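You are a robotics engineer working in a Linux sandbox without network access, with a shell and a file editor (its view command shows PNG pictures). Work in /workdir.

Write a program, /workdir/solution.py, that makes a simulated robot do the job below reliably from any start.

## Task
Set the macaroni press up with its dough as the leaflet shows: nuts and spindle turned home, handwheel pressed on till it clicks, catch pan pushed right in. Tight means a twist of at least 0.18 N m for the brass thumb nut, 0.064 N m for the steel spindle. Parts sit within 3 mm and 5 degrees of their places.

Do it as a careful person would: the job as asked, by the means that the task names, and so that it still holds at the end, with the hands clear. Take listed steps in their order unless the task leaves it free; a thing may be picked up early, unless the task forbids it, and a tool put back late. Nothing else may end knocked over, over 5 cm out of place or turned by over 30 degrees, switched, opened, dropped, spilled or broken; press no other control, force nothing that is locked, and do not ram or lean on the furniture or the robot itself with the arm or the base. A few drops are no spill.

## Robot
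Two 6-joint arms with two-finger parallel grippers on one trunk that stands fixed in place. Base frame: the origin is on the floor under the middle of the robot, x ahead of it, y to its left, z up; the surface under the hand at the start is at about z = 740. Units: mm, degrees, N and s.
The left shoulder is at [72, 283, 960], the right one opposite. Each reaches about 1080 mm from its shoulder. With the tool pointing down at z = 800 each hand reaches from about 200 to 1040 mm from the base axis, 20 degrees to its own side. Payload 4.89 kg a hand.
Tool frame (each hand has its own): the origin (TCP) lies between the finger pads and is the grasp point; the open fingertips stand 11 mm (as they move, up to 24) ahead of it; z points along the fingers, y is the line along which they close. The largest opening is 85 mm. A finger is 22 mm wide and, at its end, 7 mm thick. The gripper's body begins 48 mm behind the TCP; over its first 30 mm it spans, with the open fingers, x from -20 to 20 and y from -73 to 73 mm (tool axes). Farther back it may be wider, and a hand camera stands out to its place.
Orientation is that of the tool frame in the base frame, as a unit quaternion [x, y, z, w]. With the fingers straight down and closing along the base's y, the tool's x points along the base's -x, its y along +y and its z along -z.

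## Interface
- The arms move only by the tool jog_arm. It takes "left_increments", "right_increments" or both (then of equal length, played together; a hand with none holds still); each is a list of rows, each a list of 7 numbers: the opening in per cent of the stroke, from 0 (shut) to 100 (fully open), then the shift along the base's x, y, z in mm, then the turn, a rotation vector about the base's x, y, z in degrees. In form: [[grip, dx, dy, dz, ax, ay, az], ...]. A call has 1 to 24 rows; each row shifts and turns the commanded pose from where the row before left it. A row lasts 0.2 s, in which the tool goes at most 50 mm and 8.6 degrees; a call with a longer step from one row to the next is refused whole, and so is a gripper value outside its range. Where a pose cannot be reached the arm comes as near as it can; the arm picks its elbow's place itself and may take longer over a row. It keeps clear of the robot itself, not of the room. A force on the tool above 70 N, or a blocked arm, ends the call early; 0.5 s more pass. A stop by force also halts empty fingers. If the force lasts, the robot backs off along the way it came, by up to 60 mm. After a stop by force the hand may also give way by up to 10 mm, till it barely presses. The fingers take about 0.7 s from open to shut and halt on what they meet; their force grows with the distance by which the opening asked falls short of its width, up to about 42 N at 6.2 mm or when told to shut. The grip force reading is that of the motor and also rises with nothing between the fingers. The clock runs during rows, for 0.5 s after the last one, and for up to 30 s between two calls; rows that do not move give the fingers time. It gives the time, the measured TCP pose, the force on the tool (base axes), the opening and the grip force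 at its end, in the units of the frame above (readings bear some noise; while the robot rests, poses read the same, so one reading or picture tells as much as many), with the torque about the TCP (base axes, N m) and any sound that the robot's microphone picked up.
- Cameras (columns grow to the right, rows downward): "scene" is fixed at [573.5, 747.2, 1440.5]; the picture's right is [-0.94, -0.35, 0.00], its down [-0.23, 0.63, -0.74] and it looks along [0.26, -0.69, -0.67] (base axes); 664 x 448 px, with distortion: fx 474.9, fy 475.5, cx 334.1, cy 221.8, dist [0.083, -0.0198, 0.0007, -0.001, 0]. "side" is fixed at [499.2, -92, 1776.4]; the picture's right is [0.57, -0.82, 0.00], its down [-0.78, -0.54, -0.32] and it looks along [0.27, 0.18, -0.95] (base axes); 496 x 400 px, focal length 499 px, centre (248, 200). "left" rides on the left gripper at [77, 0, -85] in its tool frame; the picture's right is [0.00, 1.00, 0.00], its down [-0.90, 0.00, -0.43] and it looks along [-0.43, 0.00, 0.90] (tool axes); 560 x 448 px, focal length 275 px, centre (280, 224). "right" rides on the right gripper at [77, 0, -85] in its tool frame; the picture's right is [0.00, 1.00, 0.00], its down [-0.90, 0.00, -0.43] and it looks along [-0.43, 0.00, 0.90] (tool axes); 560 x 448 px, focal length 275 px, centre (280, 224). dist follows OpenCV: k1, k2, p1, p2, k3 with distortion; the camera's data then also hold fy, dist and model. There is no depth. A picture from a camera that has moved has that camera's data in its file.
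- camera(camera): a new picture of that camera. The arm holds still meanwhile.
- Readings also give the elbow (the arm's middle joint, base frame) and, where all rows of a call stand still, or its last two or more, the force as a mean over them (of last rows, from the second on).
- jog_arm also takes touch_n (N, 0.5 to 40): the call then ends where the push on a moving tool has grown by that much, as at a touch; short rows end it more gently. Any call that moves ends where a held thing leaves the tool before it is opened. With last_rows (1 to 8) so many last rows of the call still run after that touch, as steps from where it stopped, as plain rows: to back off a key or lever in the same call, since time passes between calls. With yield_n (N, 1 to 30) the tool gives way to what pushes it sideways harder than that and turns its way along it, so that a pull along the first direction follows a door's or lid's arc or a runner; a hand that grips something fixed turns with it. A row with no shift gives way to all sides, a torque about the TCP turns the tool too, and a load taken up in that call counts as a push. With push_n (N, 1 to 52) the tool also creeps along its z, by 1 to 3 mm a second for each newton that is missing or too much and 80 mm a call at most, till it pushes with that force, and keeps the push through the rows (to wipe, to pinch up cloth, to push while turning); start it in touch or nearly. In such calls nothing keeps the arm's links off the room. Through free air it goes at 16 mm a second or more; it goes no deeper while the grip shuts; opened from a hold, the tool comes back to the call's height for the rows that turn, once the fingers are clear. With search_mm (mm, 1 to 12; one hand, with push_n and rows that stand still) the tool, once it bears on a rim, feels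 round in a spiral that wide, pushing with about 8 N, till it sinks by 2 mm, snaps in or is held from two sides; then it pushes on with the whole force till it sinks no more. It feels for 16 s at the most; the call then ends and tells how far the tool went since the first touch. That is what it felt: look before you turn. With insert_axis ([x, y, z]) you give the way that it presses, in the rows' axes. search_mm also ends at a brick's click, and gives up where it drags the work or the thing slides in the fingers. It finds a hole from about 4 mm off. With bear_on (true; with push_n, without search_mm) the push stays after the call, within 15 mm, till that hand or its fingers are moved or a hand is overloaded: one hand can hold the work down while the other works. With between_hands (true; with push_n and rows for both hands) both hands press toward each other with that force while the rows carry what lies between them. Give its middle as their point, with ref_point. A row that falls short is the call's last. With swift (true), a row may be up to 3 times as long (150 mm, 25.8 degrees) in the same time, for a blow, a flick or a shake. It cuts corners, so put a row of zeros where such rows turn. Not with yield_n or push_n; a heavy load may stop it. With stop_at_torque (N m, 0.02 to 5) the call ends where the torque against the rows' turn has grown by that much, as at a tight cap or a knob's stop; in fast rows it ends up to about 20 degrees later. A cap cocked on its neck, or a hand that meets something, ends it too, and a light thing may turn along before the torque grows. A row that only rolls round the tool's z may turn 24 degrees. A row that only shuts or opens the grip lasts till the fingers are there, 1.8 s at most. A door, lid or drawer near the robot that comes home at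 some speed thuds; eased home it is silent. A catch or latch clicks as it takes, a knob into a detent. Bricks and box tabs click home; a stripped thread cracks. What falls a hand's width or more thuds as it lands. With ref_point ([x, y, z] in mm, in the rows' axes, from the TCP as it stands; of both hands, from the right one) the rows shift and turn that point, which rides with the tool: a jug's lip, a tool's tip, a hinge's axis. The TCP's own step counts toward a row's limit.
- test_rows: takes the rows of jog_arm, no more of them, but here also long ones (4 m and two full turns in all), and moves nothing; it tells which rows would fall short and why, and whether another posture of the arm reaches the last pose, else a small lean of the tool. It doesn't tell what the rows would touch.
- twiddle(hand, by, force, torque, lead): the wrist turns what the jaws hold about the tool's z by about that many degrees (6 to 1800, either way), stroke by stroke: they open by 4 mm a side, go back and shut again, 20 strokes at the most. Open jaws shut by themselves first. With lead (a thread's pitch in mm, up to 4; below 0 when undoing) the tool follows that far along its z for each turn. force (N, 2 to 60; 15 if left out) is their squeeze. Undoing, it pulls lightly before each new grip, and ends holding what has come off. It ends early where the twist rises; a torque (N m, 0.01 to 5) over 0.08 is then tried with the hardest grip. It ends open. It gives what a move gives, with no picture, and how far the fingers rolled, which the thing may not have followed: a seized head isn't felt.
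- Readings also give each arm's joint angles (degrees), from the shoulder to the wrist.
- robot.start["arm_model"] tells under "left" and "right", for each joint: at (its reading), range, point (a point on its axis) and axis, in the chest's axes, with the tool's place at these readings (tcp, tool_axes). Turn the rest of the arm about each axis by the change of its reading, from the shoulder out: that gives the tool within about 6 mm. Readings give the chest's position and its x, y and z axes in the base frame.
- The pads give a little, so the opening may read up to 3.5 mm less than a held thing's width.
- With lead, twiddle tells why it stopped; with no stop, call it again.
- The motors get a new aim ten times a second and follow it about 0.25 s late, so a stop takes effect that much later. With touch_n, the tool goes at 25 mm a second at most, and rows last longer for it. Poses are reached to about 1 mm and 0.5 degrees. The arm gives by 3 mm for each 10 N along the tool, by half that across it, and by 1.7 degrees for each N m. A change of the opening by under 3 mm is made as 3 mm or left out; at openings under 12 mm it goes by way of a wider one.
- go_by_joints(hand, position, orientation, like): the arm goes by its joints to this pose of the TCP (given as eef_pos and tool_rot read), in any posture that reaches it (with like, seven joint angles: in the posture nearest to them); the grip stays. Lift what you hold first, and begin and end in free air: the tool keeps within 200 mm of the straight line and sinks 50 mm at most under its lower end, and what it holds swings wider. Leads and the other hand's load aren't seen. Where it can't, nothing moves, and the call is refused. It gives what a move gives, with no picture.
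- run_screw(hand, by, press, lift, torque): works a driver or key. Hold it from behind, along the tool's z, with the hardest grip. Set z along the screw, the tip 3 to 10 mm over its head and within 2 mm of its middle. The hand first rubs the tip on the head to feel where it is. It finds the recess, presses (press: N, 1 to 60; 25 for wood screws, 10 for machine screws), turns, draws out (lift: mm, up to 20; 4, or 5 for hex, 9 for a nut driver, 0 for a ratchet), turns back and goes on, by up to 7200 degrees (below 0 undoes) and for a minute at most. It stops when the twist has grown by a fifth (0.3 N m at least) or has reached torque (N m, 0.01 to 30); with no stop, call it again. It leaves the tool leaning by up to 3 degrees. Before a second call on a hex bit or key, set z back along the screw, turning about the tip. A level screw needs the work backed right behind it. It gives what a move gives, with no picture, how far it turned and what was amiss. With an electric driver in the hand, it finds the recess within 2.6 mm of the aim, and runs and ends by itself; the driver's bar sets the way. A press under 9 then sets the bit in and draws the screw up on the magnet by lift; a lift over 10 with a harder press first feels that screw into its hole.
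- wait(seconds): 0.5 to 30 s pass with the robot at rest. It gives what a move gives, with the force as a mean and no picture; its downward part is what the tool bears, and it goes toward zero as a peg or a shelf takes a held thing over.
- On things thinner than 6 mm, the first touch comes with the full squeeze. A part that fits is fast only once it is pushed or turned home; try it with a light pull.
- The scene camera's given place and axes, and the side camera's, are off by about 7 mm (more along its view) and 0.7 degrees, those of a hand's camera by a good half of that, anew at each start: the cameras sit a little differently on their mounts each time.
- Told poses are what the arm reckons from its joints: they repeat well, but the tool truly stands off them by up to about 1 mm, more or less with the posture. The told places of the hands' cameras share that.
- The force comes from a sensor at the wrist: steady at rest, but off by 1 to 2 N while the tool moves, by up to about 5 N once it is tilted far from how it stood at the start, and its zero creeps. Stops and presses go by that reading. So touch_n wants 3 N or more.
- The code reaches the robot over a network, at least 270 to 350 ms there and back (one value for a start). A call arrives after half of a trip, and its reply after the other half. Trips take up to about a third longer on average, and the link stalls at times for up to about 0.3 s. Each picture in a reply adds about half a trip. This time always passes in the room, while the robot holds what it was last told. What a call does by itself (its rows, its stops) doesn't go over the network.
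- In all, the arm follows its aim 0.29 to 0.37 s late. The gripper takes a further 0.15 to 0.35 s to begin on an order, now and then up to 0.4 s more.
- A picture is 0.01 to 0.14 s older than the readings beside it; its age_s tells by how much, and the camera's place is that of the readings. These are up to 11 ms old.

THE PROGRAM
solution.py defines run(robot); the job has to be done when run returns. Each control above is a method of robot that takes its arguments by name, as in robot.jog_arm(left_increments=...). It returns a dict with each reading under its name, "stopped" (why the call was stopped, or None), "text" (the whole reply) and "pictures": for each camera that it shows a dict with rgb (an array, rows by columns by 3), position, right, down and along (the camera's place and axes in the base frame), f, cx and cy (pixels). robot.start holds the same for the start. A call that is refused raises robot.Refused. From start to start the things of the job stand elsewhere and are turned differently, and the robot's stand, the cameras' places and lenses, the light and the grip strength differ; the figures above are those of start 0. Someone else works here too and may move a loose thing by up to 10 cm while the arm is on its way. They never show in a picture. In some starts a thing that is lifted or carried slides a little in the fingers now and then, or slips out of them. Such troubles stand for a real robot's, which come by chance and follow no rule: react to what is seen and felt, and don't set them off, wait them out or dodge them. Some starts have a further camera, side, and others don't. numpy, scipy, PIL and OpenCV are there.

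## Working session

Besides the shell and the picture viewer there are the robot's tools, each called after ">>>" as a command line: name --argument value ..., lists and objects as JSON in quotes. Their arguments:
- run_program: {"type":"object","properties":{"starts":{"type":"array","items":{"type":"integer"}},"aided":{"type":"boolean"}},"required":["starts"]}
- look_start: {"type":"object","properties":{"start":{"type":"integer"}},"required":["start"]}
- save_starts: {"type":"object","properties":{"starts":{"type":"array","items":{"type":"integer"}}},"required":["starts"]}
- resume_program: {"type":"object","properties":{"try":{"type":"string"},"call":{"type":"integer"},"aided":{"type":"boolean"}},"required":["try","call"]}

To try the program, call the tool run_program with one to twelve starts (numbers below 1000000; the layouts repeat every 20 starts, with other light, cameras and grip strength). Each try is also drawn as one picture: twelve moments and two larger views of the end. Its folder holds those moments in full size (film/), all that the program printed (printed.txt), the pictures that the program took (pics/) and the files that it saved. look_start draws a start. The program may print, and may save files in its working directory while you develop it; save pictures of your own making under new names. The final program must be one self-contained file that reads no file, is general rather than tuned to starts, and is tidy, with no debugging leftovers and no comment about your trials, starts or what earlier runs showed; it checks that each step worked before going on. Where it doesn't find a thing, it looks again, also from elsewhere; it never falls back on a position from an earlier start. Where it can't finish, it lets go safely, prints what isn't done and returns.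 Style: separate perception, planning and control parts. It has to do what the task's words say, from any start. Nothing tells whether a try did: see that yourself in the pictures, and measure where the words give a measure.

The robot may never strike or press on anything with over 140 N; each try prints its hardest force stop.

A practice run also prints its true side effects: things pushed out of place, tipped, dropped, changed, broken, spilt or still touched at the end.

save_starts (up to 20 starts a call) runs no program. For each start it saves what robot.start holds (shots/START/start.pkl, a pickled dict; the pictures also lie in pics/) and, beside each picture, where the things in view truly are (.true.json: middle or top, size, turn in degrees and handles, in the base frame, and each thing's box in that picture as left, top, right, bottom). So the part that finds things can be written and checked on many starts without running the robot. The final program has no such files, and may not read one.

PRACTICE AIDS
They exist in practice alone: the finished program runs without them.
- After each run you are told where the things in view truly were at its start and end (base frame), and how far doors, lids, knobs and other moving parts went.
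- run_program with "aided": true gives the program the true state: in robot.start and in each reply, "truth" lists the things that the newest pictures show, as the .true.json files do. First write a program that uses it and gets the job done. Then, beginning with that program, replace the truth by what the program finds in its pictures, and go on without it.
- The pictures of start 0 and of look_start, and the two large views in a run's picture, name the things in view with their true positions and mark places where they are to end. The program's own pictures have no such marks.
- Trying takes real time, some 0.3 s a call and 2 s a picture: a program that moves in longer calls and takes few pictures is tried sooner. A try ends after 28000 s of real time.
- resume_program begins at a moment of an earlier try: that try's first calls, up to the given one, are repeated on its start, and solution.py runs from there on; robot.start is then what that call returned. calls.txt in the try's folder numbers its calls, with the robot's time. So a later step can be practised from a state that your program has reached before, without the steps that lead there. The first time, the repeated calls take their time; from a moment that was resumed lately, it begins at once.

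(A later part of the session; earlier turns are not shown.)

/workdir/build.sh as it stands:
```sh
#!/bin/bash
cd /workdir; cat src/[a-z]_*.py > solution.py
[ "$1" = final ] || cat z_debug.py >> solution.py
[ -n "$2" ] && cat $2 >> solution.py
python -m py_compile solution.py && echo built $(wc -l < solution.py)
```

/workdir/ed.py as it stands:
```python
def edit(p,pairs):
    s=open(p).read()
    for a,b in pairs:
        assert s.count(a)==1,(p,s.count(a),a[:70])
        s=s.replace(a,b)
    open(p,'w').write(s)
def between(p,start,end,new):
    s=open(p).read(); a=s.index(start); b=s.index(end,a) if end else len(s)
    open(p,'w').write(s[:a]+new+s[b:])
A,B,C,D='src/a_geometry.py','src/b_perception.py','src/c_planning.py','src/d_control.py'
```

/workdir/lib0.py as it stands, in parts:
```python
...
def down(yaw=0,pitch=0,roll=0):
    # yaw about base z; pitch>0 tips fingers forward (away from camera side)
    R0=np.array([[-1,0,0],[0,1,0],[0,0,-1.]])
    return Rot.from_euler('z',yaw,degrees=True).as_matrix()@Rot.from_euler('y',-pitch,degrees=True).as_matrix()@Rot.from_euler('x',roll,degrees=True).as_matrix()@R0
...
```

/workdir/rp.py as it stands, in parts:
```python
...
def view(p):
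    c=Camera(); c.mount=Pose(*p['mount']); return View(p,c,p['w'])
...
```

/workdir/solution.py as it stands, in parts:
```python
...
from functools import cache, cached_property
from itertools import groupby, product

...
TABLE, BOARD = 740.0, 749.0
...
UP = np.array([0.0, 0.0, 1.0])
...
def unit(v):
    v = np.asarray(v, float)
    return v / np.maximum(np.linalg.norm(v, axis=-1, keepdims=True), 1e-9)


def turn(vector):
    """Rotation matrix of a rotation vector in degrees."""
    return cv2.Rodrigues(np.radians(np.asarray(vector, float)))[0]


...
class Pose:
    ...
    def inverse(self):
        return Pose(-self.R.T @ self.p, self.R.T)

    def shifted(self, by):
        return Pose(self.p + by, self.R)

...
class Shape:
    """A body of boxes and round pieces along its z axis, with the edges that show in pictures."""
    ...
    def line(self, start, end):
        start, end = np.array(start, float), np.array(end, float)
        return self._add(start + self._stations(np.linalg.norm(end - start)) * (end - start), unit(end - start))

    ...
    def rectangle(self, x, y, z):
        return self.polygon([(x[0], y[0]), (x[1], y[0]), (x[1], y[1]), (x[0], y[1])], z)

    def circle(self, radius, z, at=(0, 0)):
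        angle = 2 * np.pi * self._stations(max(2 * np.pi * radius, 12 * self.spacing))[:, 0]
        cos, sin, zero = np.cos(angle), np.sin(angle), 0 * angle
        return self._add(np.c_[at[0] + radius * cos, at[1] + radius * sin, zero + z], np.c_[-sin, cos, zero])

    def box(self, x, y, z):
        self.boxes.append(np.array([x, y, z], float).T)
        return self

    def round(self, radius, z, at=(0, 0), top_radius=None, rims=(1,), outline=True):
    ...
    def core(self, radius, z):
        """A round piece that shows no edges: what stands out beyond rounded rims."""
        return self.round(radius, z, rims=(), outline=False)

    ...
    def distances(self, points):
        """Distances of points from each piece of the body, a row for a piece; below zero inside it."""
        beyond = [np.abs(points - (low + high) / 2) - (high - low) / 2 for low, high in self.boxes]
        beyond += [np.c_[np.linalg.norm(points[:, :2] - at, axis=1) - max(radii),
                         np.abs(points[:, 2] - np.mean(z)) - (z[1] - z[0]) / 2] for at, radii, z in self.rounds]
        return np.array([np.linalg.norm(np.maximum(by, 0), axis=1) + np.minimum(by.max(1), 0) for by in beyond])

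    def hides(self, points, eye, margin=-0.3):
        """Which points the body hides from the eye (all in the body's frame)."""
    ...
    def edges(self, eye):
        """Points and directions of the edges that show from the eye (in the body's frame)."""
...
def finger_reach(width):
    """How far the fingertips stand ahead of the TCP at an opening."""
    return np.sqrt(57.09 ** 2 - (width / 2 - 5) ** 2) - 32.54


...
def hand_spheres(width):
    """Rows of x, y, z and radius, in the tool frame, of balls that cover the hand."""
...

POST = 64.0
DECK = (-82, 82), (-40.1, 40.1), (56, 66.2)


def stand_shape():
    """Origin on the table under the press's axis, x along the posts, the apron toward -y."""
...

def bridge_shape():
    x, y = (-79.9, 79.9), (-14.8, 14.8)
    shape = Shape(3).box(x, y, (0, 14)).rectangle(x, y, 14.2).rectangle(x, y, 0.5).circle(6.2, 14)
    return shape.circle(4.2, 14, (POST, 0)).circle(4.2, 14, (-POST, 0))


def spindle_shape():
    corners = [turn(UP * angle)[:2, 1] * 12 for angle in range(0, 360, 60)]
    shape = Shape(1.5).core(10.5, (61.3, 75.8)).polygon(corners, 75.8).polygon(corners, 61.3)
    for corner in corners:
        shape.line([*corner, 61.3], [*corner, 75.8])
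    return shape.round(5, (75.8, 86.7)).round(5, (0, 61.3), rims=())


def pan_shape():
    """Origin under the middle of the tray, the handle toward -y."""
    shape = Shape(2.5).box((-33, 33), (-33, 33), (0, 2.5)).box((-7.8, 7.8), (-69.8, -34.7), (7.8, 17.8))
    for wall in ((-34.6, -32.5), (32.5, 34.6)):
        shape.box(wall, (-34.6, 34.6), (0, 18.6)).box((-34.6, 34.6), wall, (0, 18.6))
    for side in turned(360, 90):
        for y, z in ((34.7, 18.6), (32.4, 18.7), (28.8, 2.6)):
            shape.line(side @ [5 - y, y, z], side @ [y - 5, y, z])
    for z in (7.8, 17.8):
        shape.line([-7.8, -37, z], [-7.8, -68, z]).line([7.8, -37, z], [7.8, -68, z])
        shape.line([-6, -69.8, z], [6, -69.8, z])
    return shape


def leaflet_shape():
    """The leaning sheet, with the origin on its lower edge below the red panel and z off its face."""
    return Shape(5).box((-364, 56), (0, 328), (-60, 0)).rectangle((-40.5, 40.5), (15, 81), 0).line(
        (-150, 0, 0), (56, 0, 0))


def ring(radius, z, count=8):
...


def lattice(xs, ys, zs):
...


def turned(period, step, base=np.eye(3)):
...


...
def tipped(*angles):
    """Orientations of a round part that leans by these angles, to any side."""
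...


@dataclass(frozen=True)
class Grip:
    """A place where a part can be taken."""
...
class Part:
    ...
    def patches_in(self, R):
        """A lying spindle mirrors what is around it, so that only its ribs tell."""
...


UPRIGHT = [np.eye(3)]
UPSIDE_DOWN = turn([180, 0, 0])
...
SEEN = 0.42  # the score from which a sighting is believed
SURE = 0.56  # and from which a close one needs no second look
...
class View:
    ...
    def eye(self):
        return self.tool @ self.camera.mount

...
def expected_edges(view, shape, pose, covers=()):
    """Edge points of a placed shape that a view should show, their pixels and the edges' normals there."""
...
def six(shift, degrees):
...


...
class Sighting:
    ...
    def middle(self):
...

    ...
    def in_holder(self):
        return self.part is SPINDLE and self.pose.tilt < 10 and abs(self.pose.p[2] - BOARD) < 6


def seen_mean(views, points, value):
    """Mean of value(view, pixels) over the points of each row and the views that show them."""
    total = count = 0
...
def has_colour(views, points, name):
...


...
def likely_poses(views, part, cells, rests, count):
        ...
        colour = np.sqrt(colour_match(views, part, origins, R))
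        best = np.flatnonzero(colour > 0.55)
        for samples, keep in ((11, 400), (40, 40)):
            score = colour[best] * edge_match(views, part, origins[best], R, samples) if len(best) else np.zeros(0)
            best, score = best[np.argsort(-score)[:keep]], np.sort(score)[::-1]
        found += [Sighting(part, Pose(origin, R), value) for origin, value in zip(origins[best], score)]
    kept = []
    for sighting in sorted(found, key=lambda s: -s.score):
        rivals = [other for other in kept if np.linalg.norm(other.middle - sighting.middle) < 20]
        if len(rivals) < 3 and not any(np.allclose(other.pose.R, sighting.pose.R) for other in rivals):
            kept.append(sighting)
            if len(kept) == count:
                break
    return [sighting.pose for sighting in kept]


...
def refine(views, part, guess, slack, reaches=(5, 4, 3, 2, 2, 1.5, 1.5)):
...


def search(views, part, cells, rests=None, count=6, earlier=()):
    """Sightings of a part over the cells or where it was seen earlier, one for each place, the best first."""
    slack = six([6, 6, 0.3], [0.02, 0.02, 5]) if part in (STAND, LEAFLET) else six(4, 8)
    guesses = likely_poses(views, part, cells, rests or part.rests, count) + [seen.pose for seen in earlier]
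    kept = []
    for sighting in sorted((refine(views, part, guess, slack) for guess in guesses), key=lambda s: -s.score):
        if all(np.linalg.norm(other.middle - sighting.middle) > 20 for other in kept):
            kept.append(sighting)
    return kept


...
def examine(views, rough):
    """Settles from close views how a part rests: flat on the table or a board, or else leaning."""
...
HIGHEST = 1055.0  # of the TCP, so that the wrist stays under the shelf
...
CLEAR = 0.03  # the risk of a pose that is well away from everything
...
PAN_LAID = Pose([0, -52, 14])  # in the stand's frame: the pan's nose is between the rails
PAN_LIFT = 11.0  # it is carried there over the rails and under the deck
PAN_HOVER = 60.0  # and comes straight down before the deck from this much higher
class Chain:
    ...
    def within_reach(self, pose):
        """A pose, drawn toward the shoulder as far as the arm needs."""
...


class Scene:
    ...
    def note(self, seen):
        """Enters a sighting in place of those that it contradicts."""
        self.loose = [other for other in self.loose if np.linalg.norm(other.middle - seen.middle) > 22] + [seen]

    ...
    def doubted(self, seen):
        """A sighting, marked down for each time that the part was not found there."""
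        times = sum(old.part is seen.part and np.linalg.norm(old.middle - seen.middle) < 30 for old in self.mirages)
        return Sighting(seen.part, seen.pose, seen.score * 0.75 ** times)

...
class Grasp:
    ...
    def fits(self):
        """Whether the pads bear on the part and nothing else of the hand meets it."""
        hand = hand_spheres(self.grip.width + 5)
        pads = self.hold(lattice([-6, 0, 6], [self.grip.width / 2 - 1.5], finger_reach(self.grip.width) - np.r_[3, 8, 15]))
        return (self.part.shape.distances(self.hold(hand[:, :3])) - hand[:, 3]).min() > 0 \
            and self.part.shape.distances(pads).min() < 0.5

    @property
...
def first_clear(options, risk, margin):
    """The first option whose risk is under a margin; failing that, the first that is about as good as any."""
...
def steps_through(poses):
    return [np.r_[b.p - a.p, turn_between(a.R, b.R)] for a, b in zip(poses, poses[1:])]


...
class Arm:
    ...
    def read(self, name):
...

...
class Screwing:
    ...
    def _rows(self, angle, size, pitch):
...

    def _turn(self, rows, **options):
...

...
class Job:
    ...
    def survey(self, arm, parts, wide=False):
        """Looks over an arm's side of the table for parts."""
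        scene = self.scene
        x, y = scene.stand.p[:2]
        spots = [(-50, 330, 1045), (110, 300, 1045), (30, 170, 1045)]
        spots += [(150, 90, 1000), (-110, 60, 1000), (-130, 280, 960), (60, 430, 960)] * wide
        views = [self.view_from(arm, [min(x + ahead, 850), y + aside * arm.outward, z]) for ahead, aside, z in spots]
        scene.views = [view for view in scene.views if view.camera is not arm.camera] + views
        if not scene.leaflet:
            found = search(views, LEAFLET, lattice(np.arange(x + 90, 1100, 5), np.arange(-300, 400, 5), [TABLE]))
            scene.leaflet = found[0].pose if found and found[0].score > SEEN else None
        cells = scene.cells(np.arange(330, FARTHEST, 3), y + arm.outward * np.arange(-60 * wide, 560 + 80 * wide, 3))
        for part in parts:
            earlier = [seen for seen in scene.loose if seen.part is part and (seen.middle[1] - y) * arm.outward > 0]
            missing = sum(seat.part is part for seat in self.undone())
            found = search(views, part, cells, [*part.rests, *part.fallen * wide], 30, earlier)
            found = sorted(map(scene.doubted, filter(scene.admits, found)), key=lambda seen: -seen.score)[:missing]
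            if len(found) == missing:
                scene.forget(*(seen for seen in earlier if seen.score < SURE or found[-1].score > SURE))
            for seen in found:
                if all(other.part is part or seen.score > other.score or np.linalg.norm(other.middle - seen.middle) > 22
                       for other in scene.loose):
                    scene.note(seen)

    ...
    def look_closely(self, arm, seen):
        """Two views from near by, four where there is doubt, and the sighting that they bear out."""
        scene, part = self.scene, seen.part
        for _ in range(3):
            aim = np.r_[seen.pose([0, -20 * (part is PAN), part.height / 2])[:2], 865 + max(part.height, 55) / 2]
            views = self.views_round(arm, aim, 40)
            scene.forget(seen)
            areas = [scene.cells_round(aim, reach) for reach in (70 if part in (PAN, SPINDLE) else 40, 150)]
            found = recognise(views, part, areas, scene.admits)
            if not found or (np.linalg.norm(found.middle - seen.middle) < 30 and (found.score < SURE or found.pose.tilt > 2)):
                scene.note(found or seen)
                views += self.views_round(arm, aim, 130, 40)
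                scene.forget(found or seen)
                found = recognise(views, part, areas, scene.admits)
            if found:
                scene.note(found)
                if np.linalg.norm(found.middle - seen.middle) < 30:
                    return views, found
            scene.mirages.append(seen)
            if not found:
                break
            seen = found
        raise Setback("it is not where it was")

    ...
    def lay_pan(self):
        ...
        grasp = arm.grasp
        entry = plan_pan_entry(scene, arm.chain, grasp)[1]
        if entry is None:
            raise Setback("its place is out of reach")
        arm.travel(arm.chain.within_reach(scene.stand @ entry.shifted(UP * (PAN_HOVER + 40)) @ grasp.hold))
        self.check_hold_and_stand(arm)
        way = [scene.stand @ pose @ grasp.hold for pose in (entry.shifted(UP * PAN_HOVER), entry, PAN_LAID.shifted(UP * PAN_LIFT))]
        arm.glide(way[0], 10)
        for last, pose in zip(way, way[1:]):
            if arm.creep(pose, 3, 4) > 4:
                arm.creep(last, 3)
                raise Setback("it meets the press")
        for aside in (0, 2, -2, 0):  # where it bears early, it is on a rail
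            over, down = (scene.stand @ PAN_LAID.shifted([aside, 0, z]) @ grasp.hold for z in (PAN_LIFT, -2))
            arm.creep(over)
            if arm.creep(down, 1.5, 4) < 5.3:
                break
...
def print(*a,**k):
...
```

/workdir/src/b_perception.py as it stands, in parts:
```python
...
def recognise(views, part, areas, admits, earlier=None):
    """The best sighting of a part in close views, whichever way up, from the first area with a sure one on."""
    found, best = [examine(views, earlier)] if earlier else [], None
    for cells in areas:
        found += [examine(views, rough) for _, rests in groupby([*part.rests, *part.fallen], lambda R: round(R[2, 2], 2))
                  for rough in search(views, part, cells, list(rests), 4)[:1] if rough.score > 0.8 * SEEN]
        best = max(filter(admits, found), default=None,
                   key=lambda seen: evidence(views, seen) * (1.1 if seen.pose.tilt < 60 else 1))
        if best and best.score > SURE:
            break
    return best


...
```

```bash
cd /workdir && ./build.sh final && python -m pyflakes solution.py 2>&1 | head; python - <<'E'
import re,ast
s=open('solution.py').read()
t=ast.parse(s)
names=set()
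for n in ast.walk(t):
    if isinstance(n,(ast.FunctionDef,ast.ClassDef)): names.add(n.name)
    if isinstance(n,ast.Name) and isinstance(n.ctx,ast.Store): names.add(n.id)
    if isinstance(n,ast.Attribute) and isinstance(n.ctx,ast.Store): names.add(n.attr)
    if isinstance(n,ast.alias): names.add(n.asname or n.name)
print([n for n in sorted(names) if len(re.findall(r'\b'+re.escape(n)+r'\b',s))<2])
for f in ast.walk(t):
    if isinstance(f,ast.FunctionDef):
        used={n.id for n in ast.walk(f) if isinstance(n,ast.Name) and isinstance(n.ctx,ast.Load)}
        st={n.id for n in ast.walk(f) if isinstance(n,ast.Name) and isinstance(n.ctx,ast.Store)}|{a.arg for a in f.args.args}
        u=st-used-{'self','_'}
        if u: print(f.name,u)
for c in ('table wood plain white dough shaded_dough brass red black shade mirror steel').split(): print(c,s.count('"%s"'%c),end='; ')
print()
L=s.split('\n')
print(sum(len(l)>120 for l in L),max(map(len,L)))
E
for f in src/*.py; do awk -v f=$f 'length>120{print f":"FNR": "$0}' $f; done
```

```text
built 1983
python3.13: No module named pyflakes
['__call__', '__matmul__', '__post_init__', 'run']
table 3; wood 4; plain 1; white 1; dough 2; shaded_dough 1; brass 2; red 4; black 2; shade 2; mirror 1; steel 1; 
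23 138
src/a_geometry.py:138:         rounds = [np.r_[at, h] @ down - r * np.hypot(*down[:2]) for at, radii, z in self.rounds for r, h in zip(radii, z)]
src/a_geometry.py:208:     body = [(0, 0, -115, 40), (0, 0, -140, 42), (0, 0, -170, 48), (80, 0, -100, 22), (55, 0, -112, 18), (-43, 0, -102, 20)]
src/a_geometry.py:336: HOLDER = Part("holder", Shape(2).round(17, (0, 30)).circle(6.3, 30), [("shade", ring(2, 28, 4)), ("wood", ring(12, 30))], UPRIGHT)
src/a_geometry.py:341:                [("red", lattice([-33, -15, 15, 33], [22, 35, 74], [0])), ("plain", lattice([-48, 48], [8, 48, 72], [0]))],
src/a_geometry.py:347:               UPRIGHT + tipped(10), tipped(90), 75, Grip((0, 0, 60), 60, 10), [Grip((0, 0, 37), 60, 10)], reversible=True)
src/a_geometry.py:350:              [("dough", np.r_[ring(16, 9, 5), ring(16, 46, 5)])], UPRIGHT + tipped(15) + turned(180, 15, turn([90, 0, 0])),
src/a_geometry.py:358: NUT = Part("nut", Shape(1.5).round(13.6, (6, 16), rims=(0, 1)).round(8, (0, 6), rims=(0,)).circle(3.8, 16).circle(3.8, 0),
src/a_geometry.py:362:                turned(60, 15), [R @ turn(UP * 30) for tilt in (60, 72, 85, 97, 110, 122) for R in turned(360, 8, turn([0, tilt, 0]))], 87,
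src/b_perception.py:126:         return ~np.any([shape.hides(at.inverse()(points), at.inverse()(self.eye.p), margin=1.0) for shape, at in covers], axis=0)
src/b_perception.py:259:     return np.min([has_colour(views, origins[:, None] + points @ R.T, name) for name, points in part.patches_in(R)], axis=0)
src/b_perception.py:375:         found += [examine(views, rough) for _, rests in groupby([*part.rests, *part.fallen], lambda R: round(R[2, 2], 2))
src/b_perception.py:388:     if len(expected_edges(view, part.shape, expected)[0]) < 0.3 * len(part.shape.edges(expected.inverse()(view.eye.p))[0]):
src/c_planning.py:55:         centres = np.vstack([np.linspace(a, b, 1 + int(np.linalg.norm(b - a) / 40)) for a, b in zip(joints, joints[1:])])
src/c_planning.py:211:         pads = self.hold(lattice([-6, 0, 6], [self.grip.width / 2 - 1.5], finger_reach(self.grip.width) - np.r_[3, 8, 15]))
src/c_planning.py:382:     steps = sorted(((3 * i + 1.5 * j, 2 * j) for i in range(-3, 4) for j in (-1, 0, 1)), key=lambda by: np.hypot(by[0] / 3, by[1]))
src/c_planning.py:403:     poses = (chain.within_reach(Pose([position[0], y, z], R)) for z in np.r_[np.arange(position[2], HIGHEST, 15), HIGHEST])
src/c_planning.py:420:     return first_clear(([chain.within_reach(pose.shifted(UP * (z - pose.p[2]))) for pose in (start, end)] for z in heights),
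src/d_control.py:158:         poses = [Pose(axis, turn(-UP * angle)) @ start.shifted(-axis) for angle in np.arange(0, self.LAST - arm.roll, 8)]
src/d_control.py:177:         return self._turn(self._rows(brisk, 20, pitch) + self._rows(angle - brisk, 6, pitch), stop_at_torque=self.thread.snug)
src/d_control.py:317:             if not found or (np.linalg.norm(found.middle - seen.middle) < 30 and (found.score < SURE or found.pose.tilt > 2)):
src/d_control.py:374:         grasp.tool = grasp.tool.shifted(refine(views, part, seen.pose, six([1, 1, 0.3], 0.1), (3, 2, 1.5)).middle - seen.middle)
src/d_control.py:597:         """Leads the pan's nose under the deck and sets it down between the rails, unless it is there; gives its pose."""
src/d_control.py:608:         way = [scene.stand @ pose @ grasp.hold for pose in (entry.shifted(UP * PAN_HOVER), entry, PAN_LAID.shifted(UP * PAN_LIFT))]
```

```bash
cd /workdir && cp solution.py /tmp/before.py && python - <<'E'
from ed import *
s=open(A).read()
i=s.index('HOLDER = Part('); j=s.index('@dataclass(frozen=True)\nclass Thread')
new='''
HOLDER = Part(
    "holder", Shape(2).round(17, (0, 30)).circle(6.3, 30),
    patches=[("shade", ring(2, 28, 4)), ("wood", ring(12, 30))], rests=UPRIGHT)
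STAND = Part(
    "stand", stand_shape(),
    patches=[("red", lattice([-85, -30, 30, 85], [-90, -60, 52], [13])), ("red", lattice([-45, 45], [-30, 30], [66]))],
    rests=turned(360, 6))
LEAFLET = Part(
    "leaflet", leaflet_shape(),
    patches=[("red", lattice([-33, -15, 15, 33], [22, 35, 74], [0])), ("plain", lattice([-48, 48], [8, 48, 72], [0]))],
    rests=turned(360, 8, turn([55, 0, 0])))
DIE = Part(
    "die", Shape(2).round(26.2, (0.2, 15.1), rims=(0, 1)).core(24, (0, 16)), height=16,
    patches=[("brass", ring(21, 8))], rests=UPRIGHT + tipped(20), fallen=tipped(45, 70, 90),
    grip=Grip((0, 0, 8), 53, 2), other_grips=[Grip((0, 0, 8), 53, 7), Grip((0, 0, -1.5), 53, 11, feel=3)])
BARREL = Part(
    "barrel", Shape(2).round(29.7, (1, 75.3), rims=(0, 1)).circle(26.8, 75.3), height=75, reversible=True,
    patches=[("shade", ring(17, 75))], rests=UPRIGHT + tipped(10), fallen=tipped(90),
    grip=Grip((0, 0, 60), 60, 10), other_grips=[Grip((0, 0, 37), 60, 10)])
DOUGH = Part(
    "dough", dough_shape(), height=55, reversible=True,
    patches=[("dough", np.r_[ring(16, 9, 5), ring(16, 46, 5)])],
    rests=UPRIGHT + tipped(15) + turned(180, 15, turn([90, 0, 0])),
    grip=Grip((0, 0, 41), 47, 8), other_grips=[Grip((0, 0, 27.5), 48, 8)])
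PLUNGER = Part(
    "plunger", Shape(2).round(25.9, (2, 17), rims=(0, 1)).round(11.7, (17, 28.4)).core(21, (0, 17)), height=29,
    patches=[("white", np.r_[ring(20, 14), ring(6, 26, 3)])],
    rests=UPRIGHT + tipped(20), fallen=tipped(45, 90, 120, 142) + [UPSIDE_DOWN],
    grip=Grip((0, 0, 23), 24, 4.5), other_grips=[Grip((0, 0, 9.5), 52, 7)])
BRIDGE = Part(
    "bridge", bridge_shape(), height=14,
    patches=[("red", lattice([-74, -45, -20, 20, 45, 74], [-7, 7], [11]))], rests=turned(180, 5),
    grip=Grip((0, 0, 7), 30, 4, range(0, 360, 180)))
NUT = Part(
    "nut", nut_shape(), height=16,
    patches=[("brass", ring(9.5, 11))], rests=UPRIGHT + tipped(25, 50), fallen=tipped(90, 155) + [UPSIDE_DOWN],
    grip=Grip((0, 0, 11), 28, 7), other_grips=[Grip((0, 0, -1.5), 28, 11, feel=4)])
SPINDLE = Part(
    "spindle", spindle_shape(), height=87,
    patches=[("steel", np.r_[ring(7, 72, 6), [[0, 0, 84]]])], rests=turned(60, 15),
    fallen=[R @ turn(UP * 30) for tilt in (60, 72, 85, 97, 110, 122) for R in turned(360, 8, turn([0, tilt, 0]))],
    grip=Grip((0, 0, 68), 21, 9, range(30, 360, 60)),
    other_grips=[Grip((0, 0, z), width, 4, range(0, 360, 60), feel=4) for z, width in ((65, 23), (46, 11), (26, 11))])
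HANDWHEEL = Part(
    "handwheel", handwheel_shape(), height=26,
    patches=[("black", np.r_[ring(21, 21), ring(8, 21, 3)])],
    rests=UPRIGHT + tipped(25, 45), fallen=tipped(90, 135, 158) + [UPSIDE_DOWN],
    grip=Grip((0, 0, 20.5), 56, 9.5), other_grips=[Grip((0, 0, 2), 24, 8)])
PAN = Part(
    "pan", pan_shape(), height=20,
    patches=[("black", lattice([-3, 3], [-44, -53, -62], [13])), ("mirror", lattice([-18, 0, 18], [-18, 0, 18], [8]))],
    rests=turned(360, 8), fallen=turned(360, 8, UPSIDE_DOWN),
    grip=Grip((0, -55, 13), 16, 6, range(90, 360, 180)),
    other_grips=[Grip((0, -55, 1), 16, 11, range(90, 360, 180), feel=3), Grip((0, 0, 12), 69, 7, range(0, 360, 90))])


'''
open(A,'w').write(s[:i]+new+s[j:])
edit(A,[('''def bridge_shape():''','''def dough_shape():
    """A slug that bulges a little in its middle."""
    shape = Shape(2).round(23.1, (2, 27.5), top_radius=24, rims=(0,))
    return shape.round(24, (27.5, 52.6), top_radius=23.1).core(17, (0, 55))


def bridge_shape():'''),
('''def spindle_shape():''','''def nut_shape():
    shape = Shape(1.5).round(13.6, (6, 16), rims=(0, 1)).round(8, (0, 6), rims=(0,))
    return shape.circle(3.8, 16).circle(3.8, 0)


def spindle_shape():'''),
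('''def pan_shape():''','''def handwheel_shape():
    shape = Shape(2).round(27.6, (17.5, 23.6), rims=(0, 1)).core(22, (20, 26))
    return shape.round(12, (0, 17.5), rims=(0,)).circle(5, 0)


def pan_shape():'''),
('''        rounds = [np.r_[at, h] @ down - r * np.hypot(*down[:2]) for at, radii, z in self.rounds for r, h in zip(radii, z)]
''','''        rounds = [np.r_[at, h] @ down - r * np.hypot(*down[:2])
                  for at, radii, z in self.rounds for r, h in zip(radii, z)]
'''),
('''    body = [(0, 0, -115, 40), (0, 0, -140, 42), (0, 0, -170, 48), (80, 0, -100, 22), (55, 0, -112, 18), (-43, 0, -102, 20)]
    return np.vstack([finger, np.multiply(finger, [1, -1, 1, 1]), body])
''','''    body = [(0, 0, -115, 40), (0, 0, -140, 42), (0, 0, -170, 48)]
    fittings = [(80, 0, -100, 22), (55, 0, -112, 18), (-43, 0, -102, 20)]
    return np.vstack([finger, np.multiply(finger, [1, -1, 1, 1]), body, fittings])
'''),
('''POST = 64.0
DECK = (-82, 82), (-40.1, 40.1), (56, 66.2)
''','''POST = 64.0  # from the press's axis
DECK = (-82, 82), (-40.1, 40.1), (56, 66.2)  # the plate that bears the die, in the stand's frame
'''),
('''    return Shape(5).box((-364, 56), (0, 328), (-60, 0)).rectangle((-40.5, 40.5), (15, 81), 0).line(
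        (-150, 0, 0), (56, 0, 0))
''','''    shape = Shape(5).box((-364, 56), (0, 328), (-60, 0))
    return shape.rectangle((-40.5, 40.5), (15, 81), 0).line((-150, 0, 0), (56, 0, 0))
''')])
edit(B,[('''        return ~np.any([shape.hides(at.inverse()(points), at.inverse()(self.eye.p), margin=1.0) for shape, at in covers], axis=0)
''','''        hidden = [shape.hides(at.inverse()(points), at.inverse()(self.eye.p), margin=1.0) for shape, at in covers]
        return ~np.any(hidden, axis=0)
'''),
('''    return np.min([has_colour(views, origins[:, None] + points @ R.T, name) for name, points in part.patches_in(R)], axis=0)
''','''    matches = [has_colour(views, origins[:, None] + points @ R.T, name) for name, points in part.patches_in(R)]
    return np.min(matches, axis=0)
'''),
('''    found, best = [examine(views, earlier)] if earlier else [], None
    for cells in areas:
        found += [examine(views, rough) for _, rests in groupby([*part.rests, *part.fallen], lambda R: round(R[2, 2], 2))
                  for rough in search(views, part, cells, list(rests), 4)[:1] if rough.score > 0.8 * SEEN]
''','''    tilts = [list(rests) for _, rests in groupby([*part.rests, *part.fallen], lambda R: round(R[2, 2], 2))]
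    found, best = [examine(views, earlier)] if earlier else [], None
    for cells in areas:
        found += [examine(views, rough) for rests in tilts for rough in search(views, part, cells, rests, 4)[:1]
                  if rough.score > 0.8 * SEEN]
'''),
('''    if len(expected_edges(view, part.shape, expected)[0]) < 0.3 * len(part.shape.edges(expected.inverse()(view.eye.p))[0]):
''','''    facing = part.shape.edges(expected.inverse()(view.eye.p))[0]
    if len(expected_edges(view, part.shape, expected)[0]) < 0.3 * len(facing):
''')])
edit(C,[('''        centres = np.vstack([np.linspace(a, b, 1 + int(np.linalg.norm(b - a) / 40)) for a, b in zip(joints, joints[1:])])
''','''        centres = np.vstack([np.linspace(a, b, 1 + int(np.linalg.norm(b - a) / 40)) for a, b in pairwise(joints)])
'''),
('''        hand = hand_spheres(self.grip.width + 5)
        pads = self.hold(lattice([-6, 0, 6], [self.grip.width / 2 - 1.5], finger_reach(self.grip.width) - np.r_[3, 8, 15]))
        return (self.part.shape.distances(self.hold(hand[:, :3])) - hand[:, 3]).min() > 0 \\
            and self.part.shape.distances(pads).min() < 0.5
''','''        shape, width = self.part.shape, self.grip.width
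        hand = hand_spheres(width + 5)
        pads = self.hold(lattice([-6, 0, 6], [width / 2 - 1.5], finger_reach(width) - np.r_[3, 8, 15]))
        return (shape.distances(self.hold(hand[:, :3])) - hand[:, 3]).min() > 0 and shape.distances(pads).min() < 0.5
'''),
('''    steps = sorted(((3 * i + 1.5 * j, 2 * j) for i in range(-3, 4) for j in (-1, 0, 1)), key=lambda by: np.hypot(by[0] / 3, by[1]))
    across = unit(np.cross(tool.R[:, 1], UP))
    return np.array(steps) @ [across, np.cross(UP, across)]
''','''    steps = [(3 * i + 1.5 * j, 2 * j) for i in range(-3, 4) for j in (-1, 0, 1)]
    across = unit(np.cross(tool.R[:, 1], UP))
    return np.array(sorted(steps, key=lambda by: np.hypot(by[0] / 3, by[1]))) @ [across, np.cross(UP, across)]
'''),
('''    poses = (chain.within_reach(Pose([position[0], y, z], R)) for z in np.r_[np.arange(position[2], HIGHEST, 15), HIGHEST])
''','''    heights = np.r_[np.arange(position[2], HIGHEST, 15), HIGHEST]
    poses = (chain.within_reach(Pose([position[0], y, z], R)) for z in heights)
'''),
('''    return first_clear(([chain.within_reach(pose.shifted(UP * (z - pose.p[2]))) for pose in (start, end)] for z in heights),
                       risk, 3 * CLEAR)
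''','''    routes = ([chain.within_reach(pose.shifted(UP * (z - pose.p[2]))) for pose in (start, end)] for z in heights)
    return first_clear(routes, risk, 3 * CLEAR)
''')])
edit(A,[('from itertools import groupby, product','from itertools import groupby, pairwise, product')])
edit(D,[('for a, b in zip(poses, poses[1:])]','for a, b in pairwise(poses)]'),
('for last, pose in zip(way, way[1:]):','for last, pose in pairwise(way):'),
('''        poses = [Pose(axis, turn(-UP * angle)) @ start.shifted(-axis) for angle in np.arange(0, self.LAST - arm.roll, 8)]
''','''        angles = np.arange(0, self.LAST - arm.roll, 8)
        poses = [Pose(axis, turn(-UP * angle)) @ start.shifted(-axis) for angle in angles]
'''),
('''        return self._turn(self._rows(brisk, 20, pitch) + self._rows(angle - brisk, 6, pitch), stop_at_torque=self.thread.snug)
''','''        rows = self._rows(brisk, 20, pitch) + self._rows(angle - brisk, 6, pitch)
        return self._turn(rows, stop_at_torque=self.thread.snug)
'''),
('''            if not found or (np.linalg.norm(found.middle - seen.middle) < 30 and (found.score < SURE or found.pose.tilt > 2)):
''','''            if not found or (found.near(seen, 30) and (found.score < SURE or found.pose.tilt > 2)):
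'''),
('''                if np.linalg.norm(found.middle - seen.middle) < 30:
''','''                if found.near(seen, 30):
'''),
('''                if all(other.part is part or seen.score > other.score or np.linalg.norm(other.middle - seen.middle) > 22
                       for other in scene.loose):
''','''                if all(other.part is part or seen.score > other.score for other in scene.loose if other.near(seen)):
'''),
('''        grasp.tool = grasp.tool.shifted(refine(views, part, seen.pose, six([1, 1, 0.3], 0.1), (3, 2, 1.5)).middle - seen.middle)
''','''        closer = refine(views, part, seen.pose, six([1, 1, 0.3], 0.1), (3, 2, 1.5))
        grasp.tool = grasp.tool.shifted(closer.middle - seen.middle)
'''),
('''        """Leads the pan's nose under the deck and sets it down between the rails, unless it is there; gives its pose."""
''','''        """Leads the pan's nose under the deck and sets it between the rails, unless it is there; gives its pose."""
'''),
('''        way = [scene.stand @ pose @ grasp.hold for pose in (entry.shifted(UP * PAN_HOVER), entry, PAN_LAID.shifted(UP * PAN_LIFT))]
''','''        stations = entry.shifted(UP * PAN_HOVER), entry, PAN_LAID.shifted(UP * PAN_LIFT)
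        way = [scene.stand @ pose @ grasp.hold for pose in stations]
''')])
edit(B,[('''        return self.part is SPINDLE and self.pose.tilt < 10 and abs(self.pose.p[2] - BOARD) < 6
''','''        return self.part is SPINDLE and self.pose.tilt < 10 and abs(self.pose.p[2] - BOARD) < 6

    def near(self, other, reach=22):
        return np.linalg.norm(self.middle - other.middle) < reach
'''),
('''        rivals = [other for other in kept if np.linalg.norm(other.middle - sighting.middle) < 20]
''','''        rivals = [other for other in kept if other.near(sighting, 20)]
'''),
('''        if all(np.linalg.norm(other.middle - sighting.middle) > 20 for other in kept):
''','''        if not any(other.near(sighting, 20) for other in kept):
''')])
edit(C,[('''[other for other in self.loose if np.linalg.norm(other.middle - seen.middle) > 22] + [seen]''','''[other for other in self.loose if not other.near(seen)] + [seen]'''),
('''old.part is seen.part and np.linalg.norm(old.middle - seen.middle) < 30 for''','''old.part is seen.part and old.near(seen, 30) for''')])
E
./build.sh final; awk 'length>120{print FNR": "$0}' solution.py; python - <<'E'
import importlib.util, numpy as np, sys
def load(p,n):
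    sp=importlib.util.spec_from_file_location(n,p); m=importlib.util.module_from_spec(sp); sys.modules[n]=m; sp.loader.exec_module(m); return m
a,b=load('/tmp/before.py','a'),load('/workdir/solution.py','b')
import pickle
def flat(x):
    if isinstance(x,np.ndarray): return x.round(9).tolist()
    if isinstance(x,(list,tuple)): return [flat(y) for y in x]
    if hasattr(x,'__dict__'): return {k:flat(v) for k,v in vars(x).items()}
    return x
for n in 'HOLDER STAND LEAFLET DIE BARREL DOUGH PLUNGER BRIDGE NUT SPINDLE HANDWHEEL PAN'.split(): print(n,flat(getattr(a,n))==flat(getattr(b,n)),end='; ')
print(np.allclose(a.hand_spheres(40),b.hand_spheres(40)))
E
python --version
```

```text
built 2028
HOLDER True; STAND True; LEAFLET True; DIE True; BARREL True; DOUGH True; PLUNGER True; BRIDGE True; NUT True; SPINDLE True; HANDWHEEL True; PAN True; True
Python 3.13.15
```

```bash
cd /workdir && ./build.sh debug
```

```text
built 2087
```

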